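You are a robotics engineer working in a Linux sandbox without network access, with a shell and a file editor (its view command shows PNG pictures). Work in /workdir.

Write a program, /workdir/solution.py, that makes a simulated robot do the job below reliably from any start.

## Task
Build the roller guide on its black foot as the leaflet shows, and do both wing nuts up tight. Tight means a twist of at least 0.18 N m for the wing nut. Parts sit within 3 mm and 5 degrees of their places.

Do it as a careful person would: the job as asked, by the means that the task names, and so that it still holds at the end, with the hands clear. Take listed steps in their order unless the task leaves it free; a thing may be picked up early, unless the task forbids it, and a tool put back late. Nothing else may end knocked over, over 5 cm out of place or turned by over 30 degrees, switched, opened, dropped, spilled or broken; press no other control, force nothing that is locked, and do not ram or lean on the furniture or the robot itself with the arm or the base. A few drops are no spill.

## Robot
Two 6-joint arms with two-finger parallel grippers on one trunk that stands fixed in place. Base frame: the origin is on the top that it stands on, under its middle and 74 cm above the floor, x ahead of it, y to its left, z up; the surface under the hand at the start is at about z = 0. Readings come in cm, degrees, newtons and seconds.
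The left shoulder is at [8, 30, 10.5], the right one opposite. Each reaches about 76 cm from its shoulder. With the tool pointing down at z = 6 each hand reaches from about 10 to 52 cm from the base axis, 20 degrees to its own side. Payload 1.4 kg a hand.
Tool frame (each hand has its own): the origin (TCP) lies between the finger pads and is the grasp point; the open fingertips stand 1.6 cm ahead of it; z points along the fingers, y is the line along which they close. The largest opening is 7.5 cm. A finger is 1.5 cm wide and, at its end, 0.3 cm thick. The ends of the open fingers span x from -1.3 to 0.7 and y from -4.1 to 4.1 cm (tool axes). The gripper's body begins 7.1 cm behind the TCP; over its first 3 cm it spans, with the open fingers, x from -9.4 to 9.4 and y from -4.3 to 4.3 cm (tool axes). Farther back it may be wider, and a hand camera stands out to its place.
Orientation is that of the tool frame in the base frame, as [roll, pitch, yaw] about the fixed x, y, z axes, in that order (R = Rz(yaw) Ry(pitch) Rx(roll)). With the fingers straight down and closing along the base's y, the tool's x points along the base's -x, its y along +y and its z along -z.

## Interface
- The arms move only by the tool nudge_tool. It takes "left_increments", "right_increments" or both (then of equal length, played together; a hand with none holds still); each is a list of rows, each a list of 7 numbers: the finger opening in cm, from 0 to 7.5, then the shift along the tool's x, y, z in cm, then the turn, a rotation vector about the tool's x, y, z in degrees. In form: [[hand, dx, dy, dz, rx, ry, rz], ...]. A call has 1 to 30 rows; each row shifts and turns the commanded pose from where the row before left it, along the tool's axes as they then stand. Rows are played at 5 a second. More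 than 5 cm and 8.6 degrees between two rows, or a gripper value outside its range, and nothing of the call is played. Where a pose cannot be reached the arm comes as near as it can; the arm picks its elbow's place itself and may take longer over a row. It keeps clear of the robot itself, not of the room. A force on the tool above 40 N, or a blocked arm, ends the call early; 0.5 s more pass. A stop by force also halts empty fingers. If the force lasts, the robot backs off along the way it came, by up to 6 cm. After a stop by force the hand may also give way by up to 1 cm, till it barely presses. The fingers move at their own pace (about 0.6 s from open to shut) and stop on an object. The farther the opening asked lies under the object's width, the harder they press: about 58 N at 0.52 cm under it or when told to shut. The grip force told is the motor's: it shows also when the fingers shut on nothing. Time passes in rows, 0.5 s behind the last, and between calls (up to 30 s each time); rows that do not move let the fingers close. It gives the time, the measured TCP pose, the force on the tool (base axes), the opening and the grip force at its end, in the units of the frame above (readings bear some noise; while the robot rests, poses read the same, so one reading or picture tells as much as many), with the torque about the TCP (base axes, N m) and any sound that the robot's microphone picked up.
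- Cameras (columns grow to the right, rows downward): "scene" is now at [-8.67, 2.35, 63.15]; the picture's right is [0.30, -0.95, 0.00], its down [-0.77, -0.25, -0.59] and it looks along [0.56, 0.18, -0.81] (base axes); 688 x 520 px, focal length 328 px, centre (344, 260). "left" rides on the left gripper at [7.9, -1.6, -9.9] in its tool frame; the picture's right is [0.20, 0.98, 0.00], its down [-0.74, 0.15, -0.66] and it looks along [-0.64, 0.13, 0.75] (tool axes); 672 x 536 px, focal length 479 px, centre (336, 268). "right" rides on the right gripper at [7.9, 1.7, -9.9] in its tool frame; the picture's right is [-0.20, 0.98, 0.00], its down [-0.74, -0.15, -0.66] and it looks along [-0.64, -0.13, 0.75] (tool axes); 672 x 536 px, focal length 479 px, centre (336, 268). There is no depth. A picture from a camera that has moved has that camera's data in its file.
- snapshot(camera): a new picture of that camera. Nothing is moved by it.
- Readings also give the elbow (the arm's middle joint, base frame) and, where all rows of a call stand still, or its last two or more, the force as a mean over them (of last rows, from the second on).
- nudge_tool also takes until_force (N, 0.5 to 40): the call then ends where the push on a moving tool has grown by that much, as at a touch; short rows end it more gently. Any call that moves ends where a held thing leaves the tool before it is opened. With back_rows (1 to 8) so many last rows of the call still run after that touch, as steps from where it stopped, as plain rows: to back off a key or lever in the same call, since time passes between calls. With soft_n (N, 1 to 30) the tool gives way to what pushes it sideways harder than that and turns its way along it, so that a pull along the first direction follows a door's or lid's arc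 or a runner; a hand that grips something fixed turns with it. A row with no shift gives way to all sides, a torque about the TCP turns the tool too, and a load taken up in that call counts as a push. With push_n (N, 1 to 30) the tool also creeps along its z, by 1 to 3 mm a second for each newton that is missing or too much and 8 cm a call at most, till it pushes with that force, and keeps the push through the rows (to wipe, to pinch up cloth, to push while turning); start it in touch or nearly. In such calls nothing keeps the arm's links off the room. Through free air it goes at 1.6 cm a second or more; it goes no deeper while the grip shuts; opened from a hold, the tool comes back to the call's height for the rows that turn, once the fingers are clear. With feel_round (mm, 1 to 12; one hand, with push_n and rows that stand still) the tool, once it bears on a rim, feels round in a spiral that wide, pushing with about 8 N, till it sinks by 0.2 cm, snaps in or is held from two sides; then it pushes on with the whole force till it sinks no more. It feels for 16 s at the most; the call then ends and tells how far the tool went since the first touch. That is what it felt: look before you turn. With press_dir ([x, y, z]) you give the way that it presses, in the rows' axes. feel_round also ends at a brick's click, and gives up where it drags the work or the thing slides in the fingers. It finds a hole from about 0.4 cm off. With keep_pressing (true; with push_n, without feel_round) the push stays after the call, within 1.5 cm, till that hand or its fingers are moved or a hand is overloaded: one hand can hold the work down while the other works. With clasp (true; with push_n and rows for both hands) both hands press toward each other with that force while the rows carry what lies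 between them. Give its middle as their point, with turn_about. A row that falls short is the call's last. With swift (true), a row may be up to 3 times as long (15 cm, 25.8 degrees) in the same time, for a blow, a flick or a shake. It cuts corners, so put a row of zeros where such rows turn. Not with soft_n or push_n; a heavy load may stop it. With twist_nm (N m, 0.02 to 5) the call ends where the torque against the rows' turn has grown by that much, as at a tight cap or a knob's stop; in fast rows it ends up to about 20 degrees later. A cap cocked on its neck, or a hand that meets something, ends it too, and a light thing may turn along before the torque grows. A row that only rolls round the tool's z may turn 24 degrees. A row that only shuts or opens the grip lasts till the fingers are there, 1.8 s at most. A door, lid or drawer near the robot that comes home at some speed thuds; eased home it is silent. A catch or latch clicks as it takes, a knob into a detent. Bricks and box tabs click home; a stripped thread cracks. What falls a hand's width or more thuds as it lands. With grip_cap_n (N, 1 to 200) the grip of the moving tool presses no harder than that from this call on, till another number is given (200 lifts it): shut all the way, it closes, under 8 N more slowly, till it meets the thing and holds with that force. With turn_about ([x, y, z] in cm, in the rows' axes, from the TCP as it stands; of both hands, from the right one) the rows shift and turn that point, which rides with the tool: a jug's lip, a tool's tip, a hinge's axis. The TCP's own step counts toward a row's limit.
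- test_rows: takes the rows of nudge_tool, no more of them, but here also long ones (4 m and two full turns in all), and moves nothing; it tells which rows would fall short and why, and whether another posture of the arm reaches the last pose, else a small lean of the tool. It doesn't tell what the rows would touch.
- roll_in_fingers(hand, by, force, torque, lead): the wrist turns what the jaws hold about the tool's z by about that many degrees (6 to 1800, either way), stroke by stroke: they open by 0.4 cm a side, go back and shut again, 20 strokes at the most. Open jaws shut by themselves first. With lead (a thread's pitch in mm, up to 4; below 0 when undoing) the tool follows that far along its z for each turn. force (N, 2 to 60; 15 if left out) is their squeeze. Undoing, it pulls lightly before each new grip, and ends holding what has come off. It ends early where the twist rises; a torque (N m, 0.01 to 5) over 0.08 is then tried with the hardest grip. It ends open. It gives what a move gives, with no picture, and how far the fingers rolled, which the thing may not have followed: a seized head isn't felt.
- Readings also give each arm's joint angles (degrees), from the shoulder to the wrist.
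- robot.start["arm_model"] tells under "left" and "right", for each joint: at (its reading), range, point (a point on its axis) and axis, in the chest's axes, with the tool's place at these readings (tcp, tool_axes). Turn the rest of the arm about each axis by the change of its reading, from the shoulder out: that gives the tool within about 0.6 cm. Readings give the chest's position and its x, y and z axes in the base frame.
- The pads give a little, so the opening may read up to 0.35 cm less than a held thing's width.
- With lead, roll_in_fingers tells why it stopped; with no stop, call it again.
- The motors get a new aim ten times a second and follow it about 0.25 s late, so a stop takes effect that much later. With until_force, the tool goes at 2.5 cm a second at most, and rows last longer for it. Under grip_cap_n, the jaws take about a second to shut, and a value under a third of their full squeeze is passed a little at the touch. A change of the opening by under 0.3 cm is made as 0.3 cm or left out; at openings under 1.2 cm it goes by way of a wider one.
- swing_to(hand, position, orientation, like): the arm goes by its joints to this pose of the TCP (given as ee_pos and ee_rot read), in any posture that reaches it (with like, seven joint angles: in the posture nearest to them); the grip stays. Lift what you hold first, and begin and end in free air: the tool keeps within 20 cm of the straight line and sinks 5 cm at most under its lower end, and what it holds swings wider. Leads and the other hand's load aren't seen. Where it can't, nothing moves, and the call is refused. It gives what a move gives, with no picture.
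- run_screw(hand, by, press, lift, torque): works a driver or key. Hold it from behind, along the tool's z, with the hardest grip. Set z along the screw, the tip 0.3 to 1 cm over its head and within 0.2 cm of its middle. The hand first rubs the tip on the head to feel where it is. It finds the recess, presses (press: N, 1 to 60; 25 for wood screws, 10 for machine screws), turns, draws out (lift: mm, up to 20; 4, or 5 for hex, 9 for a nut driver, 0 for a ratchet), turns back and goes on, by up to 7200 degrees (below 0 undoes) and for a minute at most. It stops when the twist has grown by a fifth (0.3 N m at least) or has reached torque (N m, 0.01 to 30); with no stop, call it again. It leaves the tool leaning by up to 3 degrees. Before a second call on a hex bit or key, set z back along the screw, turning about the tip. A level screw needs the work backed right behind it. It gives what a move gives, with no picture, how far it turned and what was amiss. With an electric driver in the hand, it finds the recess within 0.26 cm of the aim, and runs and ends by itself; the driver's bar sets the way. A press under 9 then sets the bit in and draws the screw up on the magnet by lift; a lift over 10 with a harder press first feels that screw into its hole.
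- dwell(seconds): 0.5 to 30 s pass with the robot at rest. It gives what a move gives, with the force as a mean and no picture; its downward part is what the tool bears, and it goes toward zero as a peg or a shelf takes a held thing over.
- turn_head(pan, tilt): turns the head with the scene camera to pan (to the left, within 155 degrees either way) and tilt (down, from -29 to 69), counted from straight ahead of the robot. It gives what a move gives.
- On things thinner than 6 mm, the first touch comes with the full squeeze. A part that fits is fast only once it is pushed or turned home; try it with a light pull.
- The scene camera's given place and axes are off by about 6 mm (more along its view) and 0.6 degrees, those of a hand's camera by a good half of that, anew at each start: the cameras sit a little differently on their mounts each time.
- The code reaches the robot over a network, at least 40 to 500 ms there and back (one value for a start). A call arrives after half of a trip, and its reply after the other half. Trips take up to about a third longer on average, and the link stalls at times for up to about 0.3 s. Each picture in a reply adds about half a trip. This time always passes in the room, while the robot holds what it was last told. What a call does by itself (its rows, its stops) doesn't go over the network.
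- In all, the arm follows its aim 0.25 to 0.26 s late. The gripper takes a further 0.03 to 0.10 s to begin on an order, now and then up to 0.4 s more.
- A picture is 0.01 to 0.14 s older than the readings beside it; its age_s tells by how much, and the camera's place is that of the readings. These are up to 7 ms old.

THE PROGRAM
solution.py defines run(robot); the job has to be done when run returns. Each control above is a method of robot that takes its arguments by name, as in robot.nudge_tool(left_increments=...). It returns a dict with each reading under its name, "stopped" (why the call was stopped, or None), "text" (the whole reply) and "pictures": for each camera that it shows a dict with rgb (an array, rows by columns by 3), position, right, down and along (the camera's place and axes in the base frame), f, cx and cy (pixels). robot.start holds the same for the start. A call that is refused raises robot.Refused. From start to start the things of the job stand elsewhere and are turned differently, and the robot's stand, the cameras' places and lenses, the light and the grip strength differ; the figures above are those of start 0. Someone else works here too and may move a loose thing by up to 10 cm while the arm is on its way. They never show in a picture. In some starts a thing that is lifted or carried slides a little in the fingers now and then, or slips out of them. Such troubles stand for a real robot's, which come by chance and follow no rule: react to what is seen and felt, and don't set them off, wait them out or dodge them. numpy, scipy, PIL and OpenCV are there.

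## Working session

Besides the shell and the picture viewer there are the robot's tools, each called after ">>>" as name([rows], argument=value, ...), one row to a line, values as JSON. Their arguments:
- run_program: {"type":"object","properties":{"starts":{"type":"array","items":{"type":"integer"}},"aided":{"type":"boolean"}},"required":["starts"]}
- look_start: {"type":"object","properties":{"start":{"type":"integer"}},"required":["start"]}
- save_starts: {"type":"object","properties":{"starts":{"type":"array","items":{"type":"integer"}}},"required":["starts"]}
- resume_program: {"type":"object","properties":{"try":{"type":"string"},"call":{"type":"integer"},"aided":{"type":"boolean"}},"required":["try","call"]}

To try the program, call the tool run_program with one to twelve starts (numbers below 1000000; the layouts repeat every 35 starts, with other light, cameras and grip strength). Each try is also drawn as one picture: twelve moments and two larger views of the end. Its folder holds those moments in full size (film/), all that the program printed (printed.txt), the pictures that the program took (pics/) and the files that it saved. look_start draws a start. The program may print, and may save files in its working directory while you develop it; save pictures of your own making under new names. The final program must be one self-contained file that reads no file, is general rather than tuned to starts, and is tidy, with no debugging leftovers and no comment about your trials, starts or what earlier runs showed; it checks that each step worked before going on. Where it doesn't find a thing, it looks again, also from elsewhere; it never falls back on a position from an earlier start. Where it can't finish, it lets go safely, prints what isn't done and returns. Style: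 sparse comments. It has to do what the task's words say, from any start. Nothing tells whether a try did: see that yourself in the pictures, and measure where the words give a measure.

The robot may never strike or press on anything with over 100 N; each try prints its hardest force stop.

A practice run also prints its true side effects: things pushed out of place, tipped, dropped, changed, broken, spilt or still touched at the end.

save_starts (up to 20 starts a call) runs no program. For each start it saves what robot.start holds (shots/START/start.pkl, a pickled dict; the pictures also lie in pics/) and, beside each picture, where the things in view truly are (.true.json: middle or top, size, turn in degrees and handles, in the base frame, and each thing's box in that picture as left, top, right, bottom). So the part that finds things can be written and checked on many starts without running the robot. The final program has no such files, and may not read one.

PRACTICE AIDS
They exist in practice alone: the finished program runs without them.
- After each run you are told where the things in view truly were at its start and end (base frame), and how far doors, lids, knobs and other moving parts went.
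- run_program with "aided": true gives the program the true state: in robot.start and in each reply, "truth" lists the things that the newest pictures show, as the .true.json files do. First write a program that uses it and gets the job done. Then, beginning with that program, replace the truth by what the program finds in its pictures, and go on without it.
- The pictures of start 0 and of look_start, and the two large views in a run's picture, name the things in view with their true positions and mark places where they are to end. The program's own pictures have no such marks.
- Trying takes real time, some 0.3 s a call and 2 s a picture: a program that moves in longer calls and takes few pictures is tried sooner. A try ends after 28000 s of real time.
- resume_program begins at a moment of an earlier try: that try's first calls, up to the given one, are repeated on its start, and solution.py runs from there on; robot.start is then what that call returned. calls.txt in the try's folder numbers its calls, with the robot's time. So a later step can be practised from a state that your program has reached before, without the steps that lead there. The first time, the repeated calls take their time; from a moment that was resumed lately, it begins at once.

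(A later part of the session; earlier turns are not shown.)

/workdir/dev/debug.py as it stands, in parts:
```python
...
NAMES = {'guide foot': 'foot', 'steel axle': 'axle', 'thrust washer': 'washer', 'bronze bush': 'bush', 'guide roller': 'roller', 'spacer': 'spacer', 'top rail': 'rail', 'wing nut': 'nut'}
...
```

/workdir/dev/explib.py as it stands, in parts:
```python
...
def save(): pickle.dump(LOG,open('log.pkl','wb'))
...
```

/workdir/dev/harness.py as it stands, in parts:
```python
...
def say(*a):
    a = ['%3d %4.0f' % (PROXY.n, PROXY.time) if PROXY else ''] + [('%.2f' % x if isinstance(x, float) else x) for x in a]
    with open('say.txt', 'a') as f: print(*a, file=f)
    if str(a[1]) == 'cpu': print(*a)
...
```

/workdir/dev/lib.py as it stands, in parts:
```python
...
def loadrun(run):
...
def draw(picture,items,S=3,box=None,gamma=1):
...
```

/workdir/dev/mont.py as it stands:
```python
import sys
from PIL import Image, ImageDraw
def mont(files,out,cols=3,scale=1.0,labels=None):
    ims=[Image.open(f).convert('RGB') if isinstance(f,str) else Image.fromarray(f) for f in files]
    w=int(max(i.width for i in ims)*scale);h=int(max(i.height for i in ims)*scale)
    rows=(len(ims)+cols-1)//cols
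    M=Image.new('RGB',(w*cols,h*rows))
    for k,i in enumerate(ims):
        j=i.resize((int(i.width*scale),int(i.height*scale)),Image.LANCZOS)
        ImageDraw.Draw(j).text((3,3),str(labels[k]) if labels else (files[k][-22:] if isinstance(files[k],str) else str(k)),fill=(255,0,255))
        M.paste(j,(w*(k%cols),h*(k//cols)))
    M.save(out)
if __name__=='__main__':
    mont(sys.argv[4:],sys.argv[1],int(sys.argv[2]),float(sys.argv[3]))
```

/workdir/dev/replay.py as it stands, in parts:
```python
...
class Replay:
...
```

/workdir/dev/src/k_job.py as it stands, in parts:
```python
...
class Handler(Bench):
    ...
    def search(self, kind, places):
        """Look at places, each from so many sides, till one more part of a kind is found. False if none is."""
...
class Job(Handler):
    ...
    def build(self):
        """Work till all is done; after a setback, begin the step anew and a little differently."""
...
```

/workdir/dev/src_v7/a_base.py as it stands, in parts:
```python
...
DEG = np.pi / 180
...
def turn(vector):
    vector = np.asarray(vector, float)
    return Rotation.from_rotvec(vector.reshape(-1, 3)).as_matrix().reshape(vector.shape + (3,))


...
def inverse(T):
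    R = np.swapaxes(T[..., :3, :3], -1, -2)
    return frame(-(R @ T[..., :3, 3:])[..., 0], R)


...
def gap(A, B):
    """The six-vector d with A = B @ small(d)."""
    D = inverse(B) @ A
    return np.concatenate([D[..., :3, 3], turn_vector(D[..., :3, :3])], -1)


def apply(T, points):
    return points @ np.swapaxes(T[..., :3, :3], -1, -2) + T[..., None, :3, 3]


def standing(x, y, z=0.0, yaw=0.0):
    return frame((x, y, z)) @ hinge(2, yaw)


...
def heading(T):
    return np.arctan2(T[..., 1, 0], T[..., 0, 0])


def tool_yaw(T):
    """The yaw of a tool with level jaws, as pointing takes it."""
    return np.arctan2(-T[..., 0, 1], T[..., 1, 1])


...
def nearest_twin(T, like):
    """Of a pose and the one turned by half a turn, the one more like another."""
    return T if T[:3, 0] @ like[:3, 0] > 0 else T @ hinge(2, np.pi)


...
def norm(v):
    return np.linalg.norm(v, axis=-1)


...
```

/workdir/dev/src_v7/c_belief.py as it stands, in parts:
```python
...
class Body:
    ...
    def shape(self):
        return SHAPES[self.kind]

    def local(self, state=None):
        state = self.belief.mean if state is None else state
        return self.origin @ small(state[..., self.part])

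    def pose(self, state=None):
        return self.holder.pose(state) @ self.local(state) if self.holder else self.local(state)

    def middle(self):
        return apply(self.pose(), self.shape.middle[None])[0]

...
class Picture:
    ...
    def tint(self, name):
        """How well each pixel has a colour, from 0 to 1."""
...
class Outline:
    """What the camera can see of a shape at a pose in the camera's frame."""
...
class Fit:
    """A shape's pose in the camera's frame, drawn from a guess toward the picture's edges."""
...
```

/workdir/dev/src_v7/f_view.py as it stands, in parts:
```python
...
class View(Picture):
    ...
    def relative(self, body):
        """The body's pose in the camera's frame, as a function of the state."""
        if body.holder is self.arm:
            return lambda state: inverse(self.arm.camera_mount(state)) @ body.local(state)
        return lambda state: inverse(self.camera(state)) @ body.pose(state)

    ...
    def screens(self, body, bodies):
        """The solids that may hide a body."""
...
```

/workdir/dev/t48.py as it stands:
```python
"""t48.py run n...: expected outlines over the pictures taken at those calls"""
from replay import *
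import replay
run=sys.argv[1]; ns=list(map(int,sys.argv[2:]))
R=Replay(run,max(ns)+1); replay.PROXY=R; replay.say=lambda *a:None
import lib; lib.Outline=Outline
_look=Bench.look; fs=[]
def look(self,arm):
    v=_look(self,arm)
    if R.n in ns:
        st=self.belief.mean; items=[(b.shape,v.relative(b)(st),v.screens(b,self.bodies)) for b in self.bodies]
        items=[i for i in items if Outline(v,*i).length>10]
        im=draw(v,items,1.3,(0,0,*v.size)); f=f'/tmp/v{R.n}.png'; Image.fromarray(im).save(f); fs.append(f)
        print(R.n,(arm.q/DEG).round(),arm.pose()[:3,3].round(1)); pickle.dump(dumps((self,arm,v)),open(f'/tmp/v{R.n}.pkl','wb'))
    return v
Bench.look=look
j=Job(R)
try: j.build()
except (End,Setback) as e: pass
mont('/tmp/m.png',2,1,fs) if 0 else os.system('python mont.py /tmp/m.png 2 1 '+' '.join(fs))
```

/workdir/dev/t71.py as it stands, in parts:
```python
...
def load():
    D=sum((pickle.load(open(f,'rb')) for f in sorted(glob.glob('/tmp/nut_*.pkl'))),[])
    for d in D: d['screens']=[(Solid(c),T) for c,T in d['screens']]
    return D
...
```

View /workdir/runs/033_start28/film.png

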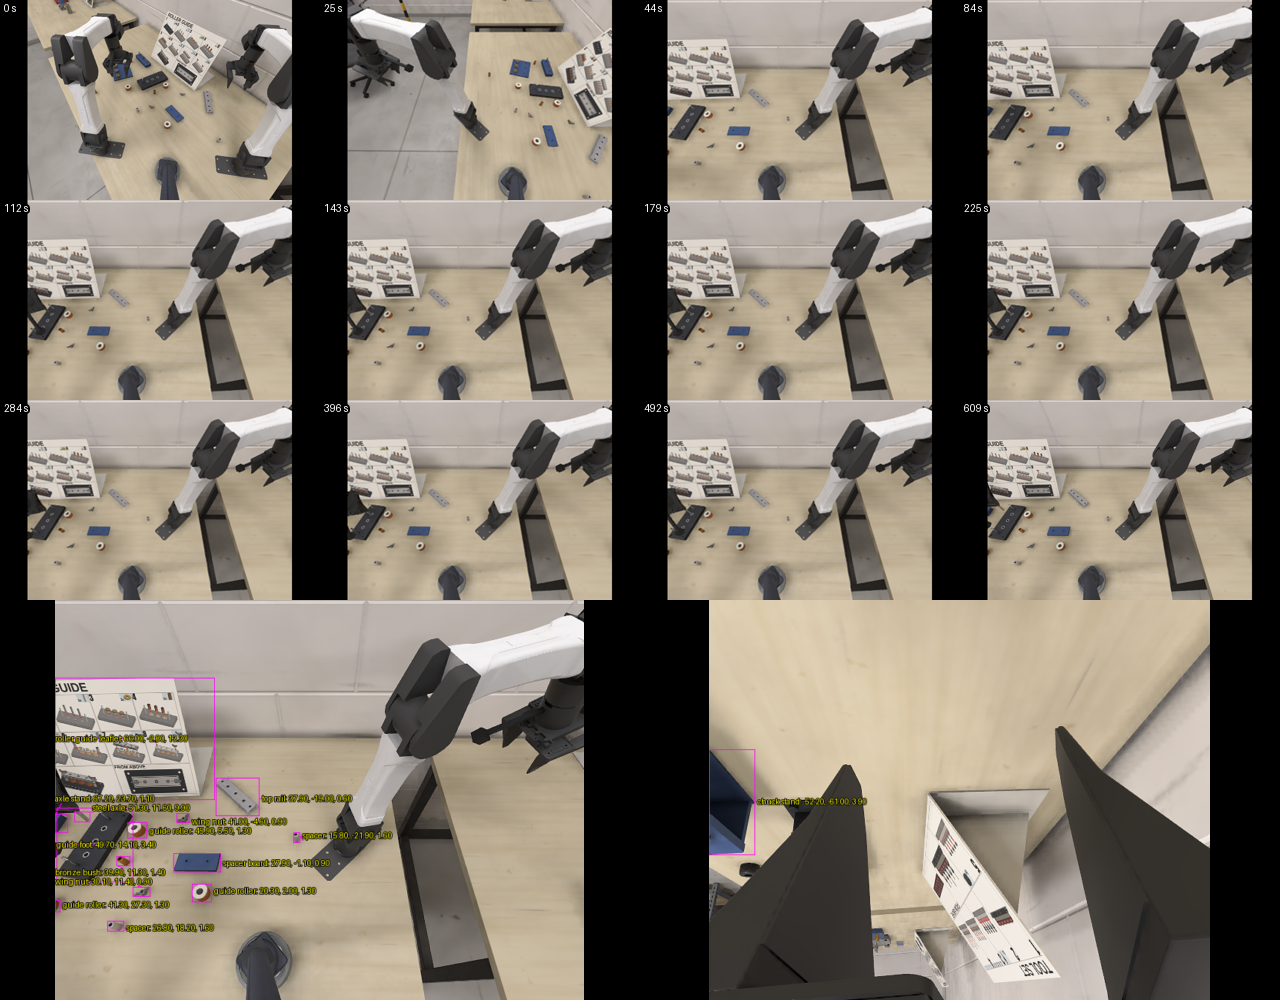

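```bash
cd /workdir/dev; export OMP_NUM_THREADS=1; SRC=/workdir/dev/src_v7 timeout 500 python t48.py /workdir/runs/033_start28 42 45 54 61 2>&1 | tail -4; python - <<'EOF'
from lib import *
L,P=loadrun('/workdir/runs/033_start28')
for n in (42,45,54,56,61,63,68):
    d=L[n]
    print(n,[(t['name'],t['centre'],t['tilt'],t['yaw']) for t in d['truth'] if t['name'] in('guide foot',) or (t['name']=='steel axle' and t['centre'][0]<60)])
print(L[51]['text'][:1500])
EOF
```

```text
42 [-22.  22.  71.  47.   1.   0.] [52.3 10.5 12.3]
45 [-22.  23.  81.  35.   1.   1.] [52.5 10.5  7.8]
54 [-22.  24.  80.  38.   1.   1.] [52.2 10.7  7.3]
61 [-21.  25.  76.  42.   2.   1.] [52.2 10.8  7.5]
42 [('guide foot', [49.7, 14.1, 3.4], 0, -53.0), ('steel axle', [51.7, 11.3, 10.2], 0, -142.0)]
45 [('guide foot', [49.7, 14.1, 3.4], 0, -53.0), ('steel axle', [51.8, 11.0, 5.6], 1, -143.0)]
54 [('guide foot', [49.7, 14.1, 3.4], 0, -53.0), ('steel axle', [51.4, 11.4, 5.0], 2, -143.0)]
56 [('guide foot', [49.7, 14.1, 3.4], 0, -53.0), ('steel axle', [51.8, 11.3, 5.7], 2, -142.0)]
61 [('guide foot', [49.7, 14.1, 3.4], 0, -53.0), ('steel axle', [51.4, 11.6, 5.2], 4, -143.0)]
63 [('guide foot', [49.7, 14.1, 3.4], 0, -53.0), ('steel axle', [51.6, 11.3, 5.8], 2, -144.0)]
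68 [('guide foot', [49.7, 14.1, 3.4], 0, -53.0), ('steel axle', [51.4, 11.4, 5.2], 3, -145.0)]
time: 120.9
left_ee_pos: [51.42, 11.52, 7.7]
left_ee_rot: [179.8, 41.1, 157.1]
left_contact_force: [-0.8, -0.4, 0.6]
left_wrist_torque: [0.02, 0.0, -0.04]
left_width: 0.65
left_grasp_force: 51.4
left_joint angles: [22.1, 22.5, 0.0, 95.4, 21.0, 89.7, -0.6]
left_elbow: [17.19, 25.4, 34.9]
right_ee_pos: [-8.59, -61.45, 21.13]
right_ee_rot: [179.7, 20.7, 65.2]
right_contact_force: [1.2, 2.1, 0.8]
right_wrist_torque: [-0.02, -0.03, 0.04]
right_width: 7.51
right_grasp_force: 0.1
right_joint angles: [-115.0, 10.1, 0.0, 73.6, 75.6, 89.6, -0.2]
right_elbow: [3.19, -36.02, 36.49]
left joints allow a turn about the tool's z of: [120.0, -120.0]
chest position: [-0.01, 0.01, 10.49]
chest axes: [[1.0, 0.0, 0.0], [0.0, 1.0, 0.0], [0.0, 0.0, 1.0]]
head pan, tilt: [-44.9, 55.1]
```

View /tmp/m.png

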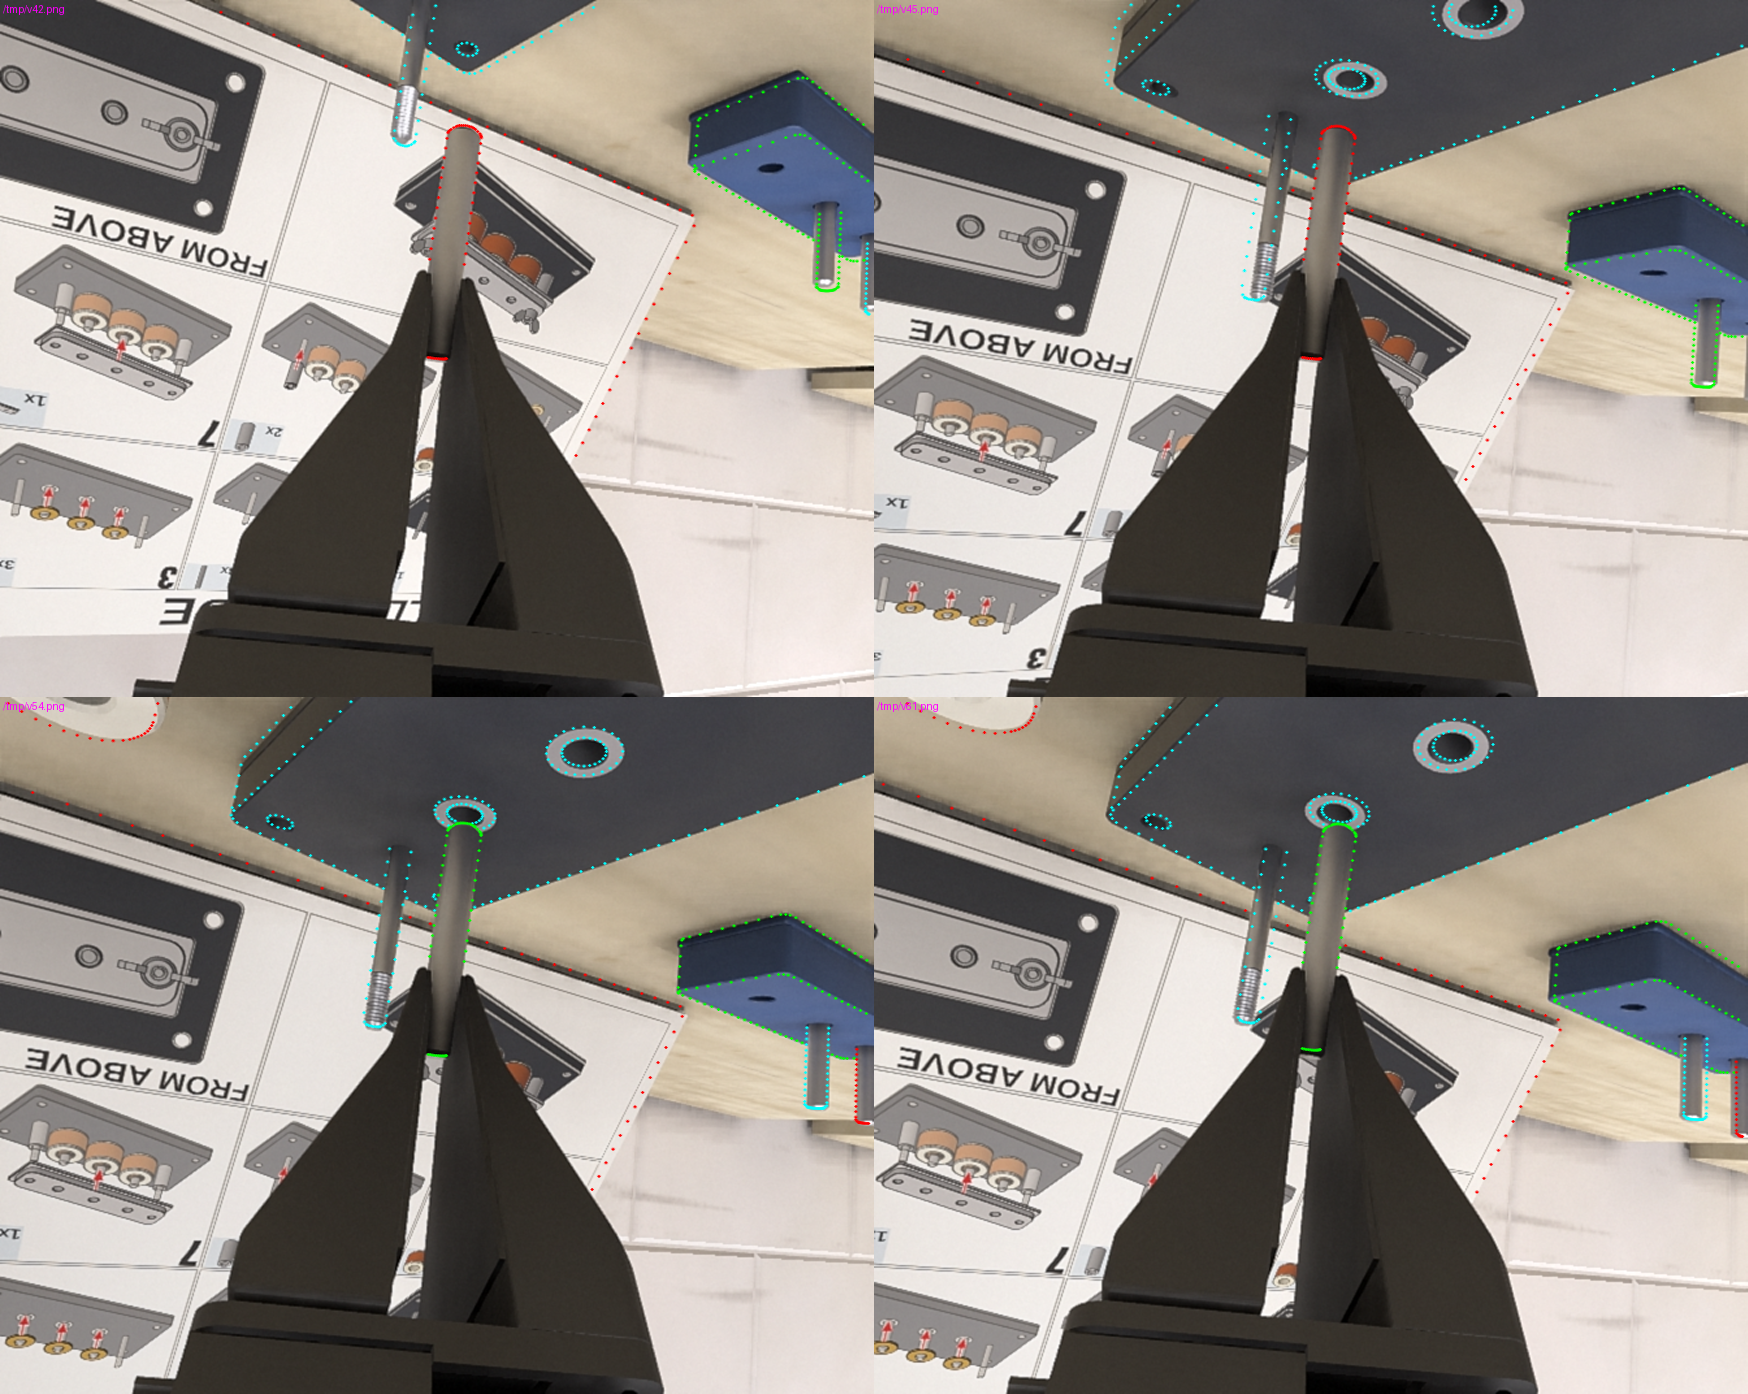

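```bash
cd /workdir/dev; export OMP_NUM_THREADS=1; cat > t74.py <<'EOF'
from replay import *
import replay
run=sys.argv[1]; R=Replay(run,int(sys.argv[2])); replay.PROXY=R
def sy(*a):
    if a[0]=='sunk': print(R.n,*a)
    if a[0]=='   miss':
        arm=next(a for a in j.arms if a.load); p=arm.load; F=j.foot.pose()
        f=[t for t in R.truth if t['name']=='guide foot'][0]; FT=nearest_twin(standing(*f['centre'][:2],0,f['yaw']*DEG),F)
        est=apply(inverse(F),p.middle()[None])[0]
        c=min(((apply(inverse(FT),np.array([t['centre']]))[0],t) for t in R.truth if NAMES.get(t['name'])==p.kind),key=lambda e:norm(e[0]-est))
        W=turn((heading(F)-tool_yaw(arm.pose()))*Z)
        ax=W@(inverse(F)@p.pose())[:3,2]
        print(R.n,'true-est (fwd,left,up)',(W@(c[0]-est)).round(2),'est tilt',(ax[:2]/DEG).round(1),'true',c[1]['tilt'],'local',gap(p.local(),G[0] if G else p.local()).round(2)[:3],(gap(p.local(),G[0] if G else p.local())[3:]/DEG).round(1), 'sd',np.sqrt(np.diag(j.belief.cov[p.part,p.part])).round(3)); G.append(p.local())
G=[]
replay.say=sy
j=Job(R)
try: j.build()
except (End,Setback) as e: pass
EOF
SRC=/workdir/dev/src_v7 python t74.py /workdir/runs/033_start28 125
```

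```text
42 true-est (fwd,left,up) [-0.16 -0.05  0.11] est tilt [-0.2 -0. ] true 0 local [0. 0. 0.] [0. 0. 0.] sd [0.032 0.042 0.028 0.014 0.011 0.01 ]
45 true-est (fwd,left,up) [-0.12 -0.05  0.06] est tilt [-1.4 -0.2] true 1 local [ 0.    0.01 -0.  ] [ 0.1 -0.  -0. ] sd [0.029 0.038 0.027 0.014 0.01  0.01 ]
52 sunk [0. 0.] [ 0.2  0.9 14.3 -0.4  0.4] [-3.81  1.21  1.72]
54 true-est (fwd,left,up) [-0.24 -0.02  0.25] est tilt [-1.7 -1.5] true 2 local [ 0.2  -0.16 -0.13] [-1.7 -2.6  0. ] sd [0.062 0.077 0.056 0.036 0.026 0.137]
56 true-est (fwd,left,up) [-0.36 -0.06  0.26] est tilt [-0.8  0.3] true 2 local [ 0.24 -0.24 -0.16] [-1.3 -1.9  0.8] sd [0.043 0.051 0.039 0.024 0.018 0.131]
59 sunk [0.17 0.  ] [-1.5 -0.9 12.8 -0.4 -0.7] [-3.    0.85  2.07]
61 true-est (fwd,left,up) [-0.3   0.01  0.29] est tilt [ 0.7 -0.1] true 4 local [ 0.22 -0.23 -0.15] [-1.7 -2.1  1. ] sd [0.04  0.048 0.037 0.022 0.016 0.126]
63 true-est (fwd,left,up) [-0.26  0.01  0.15] est tilt [-0.3  0.6] true 2 local [ 0.13 -0.16 -0.03] [-1.  -1.1  2.7] sd [0.043 0.052 0.036 0.026 0.019 0.119]
66 sunk [-0.17  0.  ] [ 1.3  1.7 14.1 -0.9 -1.1] [-1.99  0.4   2.21]
68 true-est (fwd,left,up) [-0.21  0.01  0.15] est tilt [1.5 0.1] true 3 local [ 0.12 -0.14 -0.03] [-0.8 -0.9  2.7] sd [0.037 0.045 0.034 0.024 0.017 0.115]
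70 true-est (fwd,left,up) [-0.27  0.02  0.11] est tilt [-1.5 -0.1] true 0 local [ 0.11 -0.13 -0.03] [-0.7 -0.8  3. ] sd [0.034 0.042 0.032 0.023 0.016 0.113]
76 sunk [0.34 0.  ] [-2.6 -1.7 13.9  0.5  0.5] [-4.1   1.31  1.5 ]
78 true-est (fwd,left,up) [-0.24  0.04  0.1 ] est tilt [ 1. -0.] true 2 local [ 0.11 -0.12 -0.03] [-0.7 -0.8  2.7] sd [0.033 0.04  0.031 0.021 0.015 0.112]
80 true-est (fwd,left,up) [-0.28  0.    0.11] est tilt [-1.5 -0.1] true 1 local [ 0.1  -0.12 -0.03] [-0.7 -0.8  2.7] sd [0.031 0.038 0.03  0.021 0.015 0.11 ]
82 sunk [0.051 0.153] [-0.3 -0.9 14.3 -0.1  0.3] [-4.88  1.66  1.32]
84 true-est (fwd,left,up) [-0.23 -0.02  0.12] est tilt [ 1.2 -0.1] true 2 local [ 0.1  -0.12 -0.03] [-0.6 -0.8  2.4] sd [0.03  0.037 0.03  0.02  0.014 0.109]
86 true-est (fwd,left,up) [-0.24 -0.05  0.08] est tilt [-1.7 -0.2] true 1 local [ 0.1  -0.12 -0.03] [-0.6 -0.8  2.1] sd [0.029 0.036 0.029 0.019 0.014 0.108]
90 sunk [ 0.051 -0.153] [-0.6  2.2 14.5  0.1 -0.1] [-5.27  1.67  1.88]
92 true-est (fwd,left,up) [-0.26 -0.02  0.08] est tilt [0.8 0.1] true 2 local [ 0.1  -0.11 -0.03] [-0.6 -0.8  2. ] sd [0.029 0.035 0.029 0.019 0.013 0.107]
94 true-est (fwd,left,up) [-0.2  -0.04  0.14] est tilt [-1.6 -0.1] true 1 local [ 0.1  -0.11 -0.03] [-0.6 -0.8  2.1] sd [0.028 0.034 0.028 0.018 0.013 0.107]
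98 sunk [-0.34  0.  ] [ 3.   2.2 14.6 -0.6 -0.2] [-4.27  1.65  1.3 ]
100 true-est (fwd,left,up) [-0.22  0.05  0.08] est tilt [0.8 0.1] true 2 local [ 0.1  -0.11 -0.03] [-0.6 -0.8  2.1] sd [0.028 0.034 0.028 0.018 0.013 0.106]
102 true-est (fwd,left,up) [-0.22 -0.01  0.13] est tilt [-1.6 -0.2] true 1 local [ 0.1  -0.12 -0.03] [-0.6 -0.8  2.2] sd [0.027 0.033 0.028 0.017 0.012 0.106]
104 sunk [0. 0.] [-0.1  0.7 14.4  0.1  0.2] [-0.94  0.39  2.51]
106 true-est (fwd,left,up) [-0.19  0.01  0.13] est tilt [ 0.9 -0. ] true 2 local [ 0.1  -0.11 -0.03] [-0.6 -0.8  2.2] sd [0.027 0.033 0.027 0.017 0.012 0.106]
108 true-est (fwd,left,up) [-0.21 -0.01  0.08] est tilt [-1.8 -0.2] true 1 local [ 0.1  -0.11 -0.03] [-0.6 -0.8  2.2] sd [0.027 0.032 0.027 0.016 0.012 0.105]
111 sunk [0.255 0.136] [-1.9 -2.  13.7  0.4  0.3] [-4.35  1.15  1.65]
113 true-est (fwd,left,up) [-0.24  0.04  0.06] est tilt [ 0.8 -0.1] true 2 local [ 0.1  -0.11 -0.03] [-0.6 -0.8  2.2] sd [0.026 0.032 0.027 0.016 0.011 0.105]
115 true-est (fwd,left,up) [-0.27 -0.04  0.15] est tilt [-1.5  0. ] true 1 local [ 0.1  -0.11 -0.03] [-0.6 -0.8  2. ] sd [0.026 0.032 0.027 0.016 0.011 0.104]
118 sunk [ 0.255 -0.136] [-3.4 -0.7 14.   0.5  0.2] [-3.99  2.2   1.7 ]
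122 true-est (fwd,left,up) [-0.21  0.02  0.1 ] est tilt [0.5 0.3] true 2 local [ 0.1  -0.11 -0.03] [-0.6 -0.7  1.8] sd [0.026 0.031 0.026 0.015 0.011 0.104]
125 true-est (fwd,left,up) [-0.32  0.02  0.17] est tilt [-1.4 -0.8] true 1 local [ 0.09 -0.11 -0.03] [-0.6 -0.7  1.7] sd [0.026 0.031 0.026 0.015 0.011 0.103]
```

```bash
cd /workdir/dev; export OMP_NUM_THREADS=1; cat > t75.py <<'EOF'
from replay import *
import replay
run=sys.argv[1]; R=Replay(run,int(sys.argv[2])); replay.PROXY=R
last=[None]
def sy(*a):
    arm=next((a for a in j.arms if a.load),None)
    if a[0]=='   aim': last[0]=(arm.q,arm.aim,arm.force)
    if a[0]=='sunk':
        print(R.n,*a); print('     before aim-q',((last[0][1]-last[0][0])/DEG).round(2),last[0][2],' after',((arm.aim-arm.q)/DEG).round(2),'moved',((arm.q-last[0][0])/DEG).round(2))
replay.say=sy
j=Job(R)
try: j.build()
except (End,Setback) as e: pass
EOF
SRC=/workdir/dev/src_v7 python t75.py /workdir/runs/033_start28 125;SRC=/workdir/dev/src_v7 python t75.py /workdir/runs/033_start68 125; grep sunk ../runs/033_start28/say.txt | tail -20
```

```text
52 sunk [0. 0.] [ 0.2  0.9 14.3 -0.4  0.4] [-3.81  1.21  1.72]
     before aim-q [ 0.06  0.02 -0.1  -0.02 -0.43  0.04] [-0.8 -0.4  0.6]  after [ 0.04  1.39  0.06 -0.01 -0.12 -0.06] moved [-0.04  1.66 -0.06  0.01  0.12  0.06]
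59 sunk [0.17 0.  ] [-1.5 -0.9 12.8 -0.4 -0.7] [-3.    0.85  2.07]
     before aim-q [-0.01 -0.    0.   -0.49 -0.01 -0.01] [ 0.4  0.5 -0.8]  after [ 0.05  1.26 -0.01  0.04  0.1   0.12] moved [-0.05  1.82  0.01 -0.04 -0.1  -0.12]
66 sunk [-0.17  0.  ] [ 1.3  1.7 14.1 -0.9 -1.1] [-1.99  0.4   2.21]
     before aim-q [ 0.   -0.06  0.19  0.41 -0.09 -0.01] [ 1.3 -1.  -0.1]  after [ 0.03  1.47 -0.13  0.18 -0.04 -0.  ] moved [-0.03  1.85  0.13 -0.18  0.04  0.  ]
76 sunk [0.34 0.  ] [-2.6 -1.7 13.9  0.5  0.5] [-4.1   1.31  1.5 ]
     before aim-q [-0.04  0.01 -0.02 -0.69  0.64 -0.02] [-0.3  0.7  0.5]  after [ 0.06  1.38 -0.07  0.2   0.09  0.05] moved [-0.06  1.92  0.07 -0.2  -0.09 -0.05]
82 sunk [0.051 0.153] [-0.3 -0.9 14.3 -0.1  0.3] [-4.88  1.66  1.32]
     before aim-q [ 0.1   0.04  0.03 -0.78 -0.36  0.01] [-0.9  1.5 -0.3]  after [ 0.07  1.32  0.13  0.09 -0.07 -0.01] moved [-0.07  1.83 -0.13 -0.09  0.07  0.01]
90 sunk [ 0.051 -0.153] [-0.6  2.2 14.5  0.1 -0.1] [-5.27  1.67  1.88]
     before aim-q [-0.06 -0.09  0.08 -0.89 -0.65 -0.05] [-2.5  1.1  0.1]  after [ 0.08  1.46 -0.01  0.03 -0.07 -0.  ] moved [-0.08  1.62  0.01 -0.03  0.07  0.  ]
98 sunk [-0.34  0.  ] [ 3.   2.2 14.6 -0.6 -0.2] [-4.27  1.65  1.3 ]
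     before aim-q [ 0.08  0.02  0.07 -0.84 -0.02 -0.01] [-1.2  1.1 -0.8]  after [0.01 1.43 0.03 0.11 0.02 0.05] moved [-0.01  1.34 -0.03 -0.11 -0.02 -0.05]
104 sunk [0. 0.] [-0.1  0.7 14.4  0.1  0.2] [-0.94  0.39  2.51]
     before aim-q [ 0.05  0.07 -0.11 -0.54 -0.04 -0.02] [ 0.   0.6 -0.3]  after [ 0.05  1.47 -0.08  0.15  0.07  0.05] moved [-0.05  1.77  0.08 -0.15 -0.07 -0.05]
111 sunk [0.255 0.136] [-1.9 -2.  13.7  0.4  0.3] [-4.35  1.15  1.65]
     before aim-q [-0.02 -0.02  0.04 -0.7  -0.02 -0.01] [ 0.   0.1 -0.1]  after [ 0.02  1.31  0.02  0.13 -0.09 -0.07] moved [-0.02  2.26 -0.02 -0.13  0.09  0.07]
118 sunk [ 0.255 -0.136] [-3.4 -0.7 14.   0.5  0.2] [-3.99  2.2   1.7 ]
     before aim-q [ 0.04  0.03 -0.04 -0.5  -0.4   0.04] [1.3 0.3 0.2]  after [0.01 1.33 0.04 0.15 0.05 0.02] moved [-0.01  2.1  -0.04 -0.15 -0.05 -0.02]
49 sunk [0. 0.] [-1.8 -0.6 12.1 -0.1 -0. ] [-1.03 -0.31  1.46]
     before aim-q [ 0.04 -0.01  0.12 -0.85 -0.62  0.  ] [ 0.4 -0.8  0.5]  after [-0.17  1.02  0.02  0.84 -0.31 -0.11] moved [ 0.17  3.09 -0.02 -0.84  0.31  0.11]
56 sunk [0.17 0.  ] [-1.5  0.2 14.7  0.  -0.2] [-4.62  1.83  4.53]
     before aim-q [-0.04  0.02  0.01 -0.08 -0.75 -0.04] [ 1.3 -1.7 -0.4]  after [-0.06  1.7   0.17 -0.16 -0.19 -0.06] moved [ 0.06  2.54 -0.17  0.16  0.19  0.06]
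62 sunk [-0.17  0.  ] [-0.5  0.2 10.  -0.6 -0.3] [-0.4  -0.12  1.43]
     before aim-q [ 0.    0.02 -0.    0.65 -0.01  0.09] [ 0.5 -0.5  0.2]  after [-0.03  0.54  0.11  0.84 -0.18 -0.09] moved [ 0.03  3.16 -0.11 -0.84  0.18  0.09]
133  289 sunk [0. 0.] [-0.1  0.7 14.6 -0.1 -0.1] [-3.79  0.96  1.9 ]
141  306 sunk [0.17 0.  ] [-2.7 -0.1 13.3  0.4  0.2] [-4.57  1.21  1.15]
147  317 sunk [-0.17  0.  ] [ 1.2  0.9 14.3 -0.3 -0.2] [-1.11  0.14  2.76]
159  343 sunk [0.34 0.  ] [-2.4 -0.3 13.8  0.2  0.4] [-4.13  0.98  1.89]
167  359 sunk [0.051 0.153] [ 0.  -1.1 14.6 -0.1  0.4] [-1.45  0.38  2.58]
174  373 sunk [ 0.051 -0.153] [-0.4  1.1 14.5  0.2  0. ] [-2.35  0.85  2.39]
181  386 sunk [-0.34  0.  ] [ 3.   1.4 14.5 -0.6  0.2] [-1.27  0.46  2.41]
186  396 sunk [0. 0.] [ 0.5  0.4 14.7 -0.2 -0. ] [-1.63  0.31  2.23]
194  412 sunk [0.255 0.136] [-2.  -1.7 14.   0.3  0.4] [-0.83 -0.03  1.79]
201  426 sunk [ 0.255 -0.136] [-2.5  0.6 13.8  0.2  0. ] [-0.9   0.27  1.59]
215  456 sunk [0. 0.] [-1.   0.3 14.3 -0.2  0.3] [-4.23  1.93  1.58]
222  470 sunk [0.17 0.  ] [-2.1 -0.6 11.6  0.   0.1] [-0.36  0.17  2.16]
230  486 sunk [-0.17  0.  ] [ 0.5  0.9 14.3 -0.1  0.1] [-5.26  2.08  1.69]
238  503 sunk [0.34 0.  ] [-2.1 -0.7  9.9 -0.   0. ] [0.27 0.02 1.34]
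246  518 sunk [0.051 0.153] [-0.  -1.4 13.  -0.1  0.4] [-0.52  0.24  1.9 ]
253  532 sunk [ 0.051 -0.153] [-0.5  1.6 13.2  0.4 -0.7] [ 0.26 -0.15  2.2 ]
265  557 sunk [-0.34  0.  ] [ 3.7  2.1 13.  -0.7  0.2] [-1.02  0.18  2.25]
273  573 sunk [0. 0.] [ 0.7  0.  13.1 -0.2  0.1] [-1.87  0.58  2.23]
280  587 sunk [0.255 0.136] [-0.9 -1.6 12.9  0.1  0.3] [-3.49  0.8   1.45]
288  604 sunk [ 0.255 -0.136] [-2.9  0.6 13.   0.8 -0.3] [-1.9   0.48  1.98]Traceback (most recent call last):
  File "/workdir/dev/t75.py", line 12, in <module>
    try: j.build()
         ~~~~~~~^^
  File "/workdir/dev/src_v7/all", line 2039, in build
  File "/workdir/dev/src_v7/all", line 2067, in step
  File "/workdir/dev/src_v7/all", line 2170, in insert
  File "/workdir/dev/src_v7/all", line 2177, in release
  File "/workdir/dev/src_v7/all", line 2191, in confirm
TypeError: can't multiply sequence by non-int of type 'numpy.bool'
```

```bash
cd /workdir/dev; export OMP_NUM_THREADS=1; sed -n '/^2[23][0-9] /p;/^24[0-4] /p' ../runs/033_start28/say.txt | grep -v aim | cut -c1-120 | tail -22; cat > ld.py <<'EOF'
from lib import *
import lib, io, time
class U(pickle.Unpickler):
    def persistent_load(s,k): return None
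    def find_class(s,m,n):
        if m in('replay','lib','__main__','job') and hasattr(lib,n): return getattr(lib,n)
        return super().find_class(m,n)
def ld(f): return U(io.BytesIO(pickle.load(open(f'/tmp/{f}.pkl','rb')))).load()
EOF
cat > t76.py <<'EOF'
from ld import *
ims=[]
for n in (42,45,54,61):
    j,arm,v=ld(f'v{n}'); p=arm.load; st=j.belief.mean
    E=v.relative(p)(st); sc=v.screens(p,j.bodies)
    f=Fit(v,p.shape,E,np.diag(np.array([.5,.5,.5,.03,.03,.001])**2),sc,None,v.tint('grey'),(5,3,2,2,2))
    mid=p.shape.middle[None]
    EF=v.relative(j.foot)(st)
    g=Fit(v,j.foot.shape,EF,np.diag(np.array([.5,.5,.5,.03,.03,.03])**2),v.screens(j.foot,j.bodies),None,v.tint('black'),(5,3,2,2,2))
    pt=np.array([[-3.6,0,1.6]])
    print(n,'axle dist',norm(apply(E,mid)).round(2),norm(apply(f.pose,mid)).round(2),f.score,'socket',norm(apply(EF,pt)).round(2),norm(apply(g.pose,pt)).round(2),(gap(g.pose,EF)[3:]/DEG).round(1))
    px=Outline(v,p.shape,E,sc).pixels
    for c in (px[px[:,1].argmin()],px[px[:,1].argmax()]):
        ims.append(draw(v,[(p.shape,f.pose,sc)],7,np.r_[c-25,c+25],0.6))
Image.fromarray(np.vstack([np.hstack(ims[0::2]),np.hstack(ims[1::2])])).save('/tmp/z.png')
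EOF
python t76.py
```

```text
224  472    see foot 0.87/1393/1.6 [-0.2  0.1  0.  -0.   0.  -0. ] 
224  472    miss [ 2.2  1.3 22.7 -0.7 -0.6]
226  476    see axle 0.86/247/0.2 [ 0.  -0.  -0.   0.   0.  -0.3] 
226  476    see foot 0.84/1283/2.2 [ 0.3 -0.3 -0.   0.  -0.   0. ] 
226  476    miss [-1.7 -0.3 29.2  1.5  0.8]
230  486 sunk [-0.17  0.  ] [ 0.5  0.9 14.3 -0.1  0.1] [-5.26  2.08  1.69]
232  489    see axle 0.79/247/0.2 [-0.   0.  -0.  -0.  -0.   0.1] 
232  489    see foot 0.86/1407/1.8 [-0.1  0.2  0.  -0.   0.  -0. ] 
232  489    miss [ 2.8  1.  23.4 -0.9 -0.4]
234  492    see axle 0.88/247/0.2 [ 0.  -0.  -0.   0.   0.  -0.2] 
234  492    see foot 0.84/1266/1.8 [ 0.2 -0.2 -0.   0.  -0.   0. ] 
234  492    miss [-1.4 -0.7 29.9  1.4  0.8]
238  503 sunk [0.34 0.  ] [-2.1 -0.7  9.9 -0.   0. ] [0.27 0.02 1.34]
240  505    see axle 0.86/131/0.5 [ 3.6 -3.5  0.  -4.2 -4.6 -0.4] DRIFT 0.25
240  505    see foot 0.83/1814/2.4 [ 0.1  0.5 -0.   0.  -0.   0.1] 
240  505    miss [-5.6 -5.4  3.6  4.1  4.5]
242  508    see axle 0.84/253/1.9 [-2.   1.2 -1.2  0.7  2.1 -0.3] DRIFT 0.10
242  508    see foot 0.82/1380/1.9 [-0.1 -0.5 -0.   0.  -0.  -0. ] 
242  508    miss [ 3.   3.1 26.8 -0.9 -2.3]
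244  512    see axle 0.90/254/0.2 [-0.1  0.1  0.1 -0.2 -0.1  1.3] 
244  512    see foot 0.82/1301/0.8 [-0.1 -0.  -0.   0.  -0.  -0. ] 
244  512    miss [-1.4 -1.4 29.2  1.4  1.1]
42 axle dist [14.52] [14.6] 0.8643309709621577 socket [19.05] [19.22] [ 0.1 -0.2  0.1]
45 axle dist [14.55] [14.53] 0.8668770077558864 socket [16.03] [16.15] [-0.5 -0.3  0.8]
54 axle dist [14.54] [14.52] 0.7980252425247033 socket [16.27] [16.29] [ 0.   0.3 -0.2]
61 axle dist [14.81] [14.75] 0.8921602383308187 socket [16.54] [16.57] [-0.   0.3 -0.5]
```

View /tmp/z.png

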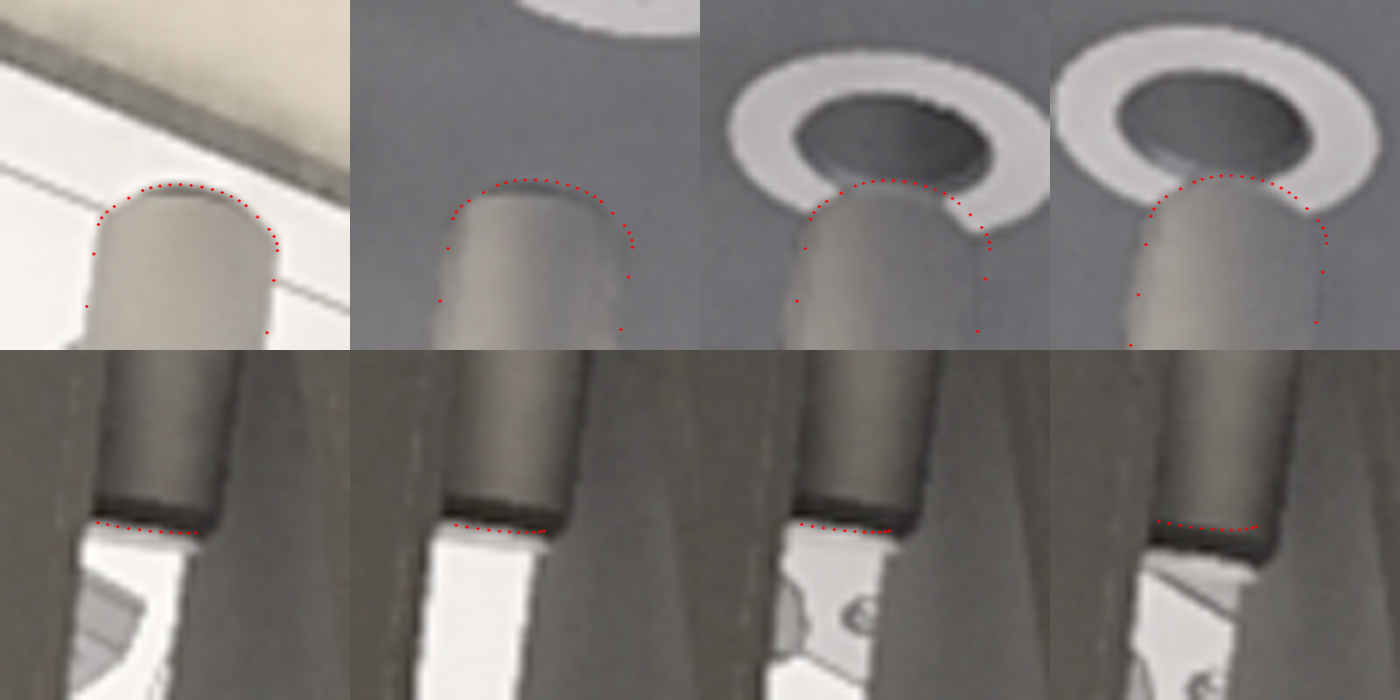

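```bash
cd /workdir; python - <<'EOF'
import glob,re
tot={};fails=0
for f in sorted(glob.glob('runs/02[36]_start*/say.txt')+glob.glob('runs/033_start*/say.txt')):
    if '033_start28' in f: continue
    cur=None;seq=[]
    def flush():
        if seq:
            tot.setdefault(cur[0],[]).append(len(seq))
            if len(seq)>1: print(f[5:16],cur,' | '.join(seq))
    kind=None
    for l in open(f):
        m=re.search(r' plan (\w+)',l)
        if m: flush(); seq=[]; kind=m.group(1)
        m=re.search(r'replan (\w+) cost \S+ tilt (\d+)',l)
        if m: cur=(kind,m.group(1)[0],m.group(2))
        m=re.search(r'sunk \[(.*?)\] \[(.*?)\]',l)
        if m: seq.append(','.join('%.1f'%(10*float(x)) for x in m.group(1).split())+': '+' '.join(m.group(2).split()[:3]))
    flush()
for k,v in tot.items(): print(k,len(v),sum(x>1 for x in v),max(v))
EOF
```

```text
026_start0/ ('washer', 'l', '15') 0.0,0.0: 0. 0.6 55.8 | 1.7,0.0: -0.7 -0.4 48.7
026_start10 ('axle', 'l', '10') 0.0,0.0: 0.8 -2.3 10.7 | 1.7,0.0: 1.4 -1.2 7.8
026_start10 ('axle', 'l', '15') 0.0,0.0: 0.3 -1.6 13.8 | 1.7,0.0: 0.2 0.7 7.7
026_start12 ('axle', 'l', '15') 0.0,0.0: 0.2 1.2 14.9 | 1.7,0.0: 0.3 -0.3 7.6
026_start12 ('axle', 'l', '15') 0.0,0.0: -0.6 1.2 15.1 | 1.7,0.0: -1.6 0.3 15. | -1.7,0.0: 1.9 0.5 15.3 | 3.4,0.0: -4.4 0.5 15.2 | 0.5,1.5: 0.5 -1. 8.2
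026_start14 ('axle', 'l', '5') 0.0,0.0: 0.7 -0.3 14.6 | 1.7,0.0: 1.1 1.6 10.7
026_start14 ('bush', 'l', '25') 0.0,0.0: -1.6 -2.8 56.4 | 1.7,0.0: 1.4 -0.1 49.7
026_start14 ('roller', 'r', '20') 0.0,0.0: 0.6 0.7 46.5 | -1.7,0.0: 1.2 1. 47. | 1.7,0.0: -1.5 0.9 39.4
026_start14 ('spacer', 'r', '30') 0.0,0.0: 0.8 -0.5 67.9 | -1.7,0.0: 0. -0.3 67.5 | 1.7,0.0: -2.1 0.8 58.5
026_start15 ('washer', 'l', '0') 0.0,0.0: 0.6 0.2 54.8 | 1.7,0.0: -0.5 -0.3 54.5 | -1.7,0.0: 2.5 0.3 55. | 3.4,0.0: -1.4 -0.3 50.6
026_start15 ('spacer', 'l', '15') 0.0,0.0: 1.2 -0.7 60.6 | 1.7,0.0: -0.3 0.6 61. | -1.7,0.0: 4. -1.8 56.7
026_start21 ('axle', 'l', '15') 0.0,0.0: 0.4 0.6 15. | 1.7,0.0: -0.1 -1. 8.5
026_start21 ('axle', 'l', '10') 0.0,0.0: -0.5 1.2 14.9 | 1.7,0.0: 1.4 -1.8 15. | -1.7,0.0: 1.4 2.1 15.4 | 3.4,0.0: 1. -2.7 15.4 | 0.5,1.5: 0.2 -0.8 9.2
026_start21 ('axle', 'l', '15') 0.0,0.0: 1.5 2.4 14.3 | 1.7,0.0: 0.3 -0.4 8.6
026_start21 ('bush', 'l', '0') 0.0,0.0: 2.3 1.6 56.9 | 1.7,0.0: 0.5 0.8 50.5
026_start21 ('bush', 'l', '45') 0.0,0.0: -5.8 4.6 55.8 | 1.7,0.0: -4.1 3.9 54.8 | -1.7,0.0: -8.2 3.9 55.5 | 3.4,0.0: -2.6 3.7 53.5 | 0.5,1.5: -6.9 6.7 55.2 | 0.5,-1.5: -3.2 2.8 50.8 | -3.4,0.0: -8.5 3.2 55.3 | 0.0,0.0: -6.3 4.2 54. | 2.5,1.4: -3.5 5.7 54.4 | 2.5,-1.4: -2.5 2.3 52.1
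026_start21 ('roller', 'l', '5') 0.0,0.0: -0.1 -0.9 45.9 | 1.7,0.0: 0.5 1.1 38.8
026_start21 ('roller', 'l', '20') 0.0,0.0: -0.3 -0.9 45.2 | 1.7,0.0: -2. -1.8 45. | -1.7,0.0: 0.3 0.1 45.5 | 3.4,0.0: -1.3 0.8 38.9
026_start21 ('roller', 'r', '35') 0.0,0.0: 0.1 -1. 47.5 | -1.7,0.0: -1.4 -0.1 47.4 | 1.7,0.0: 1.3 -0.8 47.5 | -3.4,0.0: -3.1 -1.4 47. | -0.5,1.5: 0. 1. 47.4 | -0.5,-1.5: -1.1 -1.4 46. | 3.4,0.0: 3.7 -1. 47. | -0.0,0.0: -0.1 -1.1 46.7 | -2.5,1.4: -2.4 1.1 47. | 0.0,0.0: 1. -0.7 45.9 | 1.7,0.0: 1.6 -0.6 46.8 | -1.7,0.0: -1. -0.7 40.2
026_start21 ('spacer', 'r', '40') 0.0,0.0: 2.3 -0.5 66.6 | 1.7,0.0: 3.3 -0.6 66.9 | -3.4,0.0: -2.6 1.3 66.7 | -0.5,1.5: 0.7 0.8 66.8 | -0.5,-1.5: 0.5 -2.1 61.7
026_start3/ ('bush', 'l', '5') 0.0,0.0: 2.7 -0.2 56.5 | 1.7,0.0: 0.9 0.7 49.4
026_start3/ ('spacer', 'r', '15') 0.0,0.0: 1.3 -0.7 65.6 | 1.7,0.0: 1.8 -1.4 59.9
026_start30 ('axle', 'l', '10') 0.0,0.0: 1.2 0.8 14.5 | 1.7,0.0: -0.7 -0.1 8.6
026_start30 ('axle', 'l', '10') 0.0,0.0: 1.2 0.1 15. | 1.7,0.0: 0.3 -0.3 8.5
026_start30 ('rail', 'l', '0') 0.0,0.0: 0.3 0.8 67.3 | -1.7,0.0: 0.7 0.1 67.5 | 1.7,0.0: -1.6 0.3 57.2
026_start32 ('axle', 'l', '50') 0.0,0.0: -3.7 -1.3 15. | 1.7,0.0: -5.8 -2.2 14.7 | -1.7,0.0: -1. -2.7 15.2 | 3.4,0.0: -7.1 -2.1 15.1 | 0.5,1.5: -3.5 -2.5 15. | 0.5,-1.5: 1. 1.6 5.6
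026_start32 ('washer', 'l', '25') 0.0,0.0: -2.6 -2.2 57.7 | -1.7,0.0: 2.1 1.2 46.5
026_start32 ('roller', 'l', '0') 0.0,0.0: 0.6 0.1 45.3 | 1.7,0.0: 0.1 0.8 38.
026_start32 ('roller', 'l', '5') 0.0,0.0: 0.6 -0. 45.2 | 1.7,0.0: 0.6 1.9 36.7
026_start33 ('bush', 'l', '55') 0.0,0.0: 0.5 -2.8 57.4 | -1.7,0.0: 0.1 -3.5 57.2 | 1.7,0.0: 1.3 1.6 48.8
026_start33 ('spacer', 'l', '5') 0.0,0.0: -0.4 -0.4 65.3 | 1.7,0.0: -0.4 0.2 59.9
026_start33 ('rail', 'l', '30') 0.0,0.0: 2.4 -0.3 66.2 | 1.7,0.0: 0.9 1.2 66.1 | -3.4,0.0: 4.6 -0. 66.1 | -0.5,1.5: 2.4 -0.4 66.8 | -0.5,-1.5: 0.8 1.7 58.6
026_start4/ ('axle', 'l', '5') 0.0,0.0: 1.5 -0.3 13.8 | 1.7,0.0: 0.1 0.3 7.8
026_start4/ ('bush', 'l', '10') 0.0,0.0: 2.7 -1. 50.9 | 1.7,0.0: -0.1 -0.6 48.5
026_start4/ ('roller', 'r', '40') 0.0,0.0: 0.1 -0.3 47.2 | 1.7,0.0: -1.6 -0.3 45.7 | -3.4,0.0: 1.8 0.6 47.6 | -0.5,1.5: -0.6 -0.4 47.4 | -0.0,0.0: -0.9 0.2 46.3 | -2.5,-1.4: 0.6 2.1 47.5 | 0.0,0.0: -1.2 -0.6 47. | 1.7,0.0: -1.5 -0.5 46.3 | -0.5,1.5: 0.8 -2.7 47.5 | 3.4,0.0: -2.9 0.2 42.
033_start27 ('axle', 'l', '15') 0.0,0.0: 1. -1.3 14.4 | 1.7,0.0: 0.3 1.6 8.6
033_start50 ('axle', 'l', '10') 0.0,0.0: -0.2 0.6 13.8 | 1.7,0.0: -2.5 0.2 14.9 | -1.7,0.0: 1.7 0.7 15. | 3.4,0.0: -3.6 0.8 14.9 | 0.5,1.5: -0.2 -0.2 7.6
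033_start52 ('axle', 'l', '10') 0.0,0.0: 1.1 0. 15.1 | 1.7,0.0: -0.2 -0.3 8.4
033_start6/ ('axle', 'l', '10') 0.0,0.0: 1.8 0.6 14.8 | 1.7,0.0: -0.5 0.1 8.
033_start68 ('axle', 'l', '45') 0.0,0.0: -1.8 -0.6 12.1 | 1.7,0.0: -1.5 0.2 14.7 | -1.7,0.0: -0.5 0.2 10.
axle 47 17 6
washer 36 3 4
bush 36 6 10
roller 33 7 12
spacer 22 5 5
rail 11 2 5
nut 21 0 1
```

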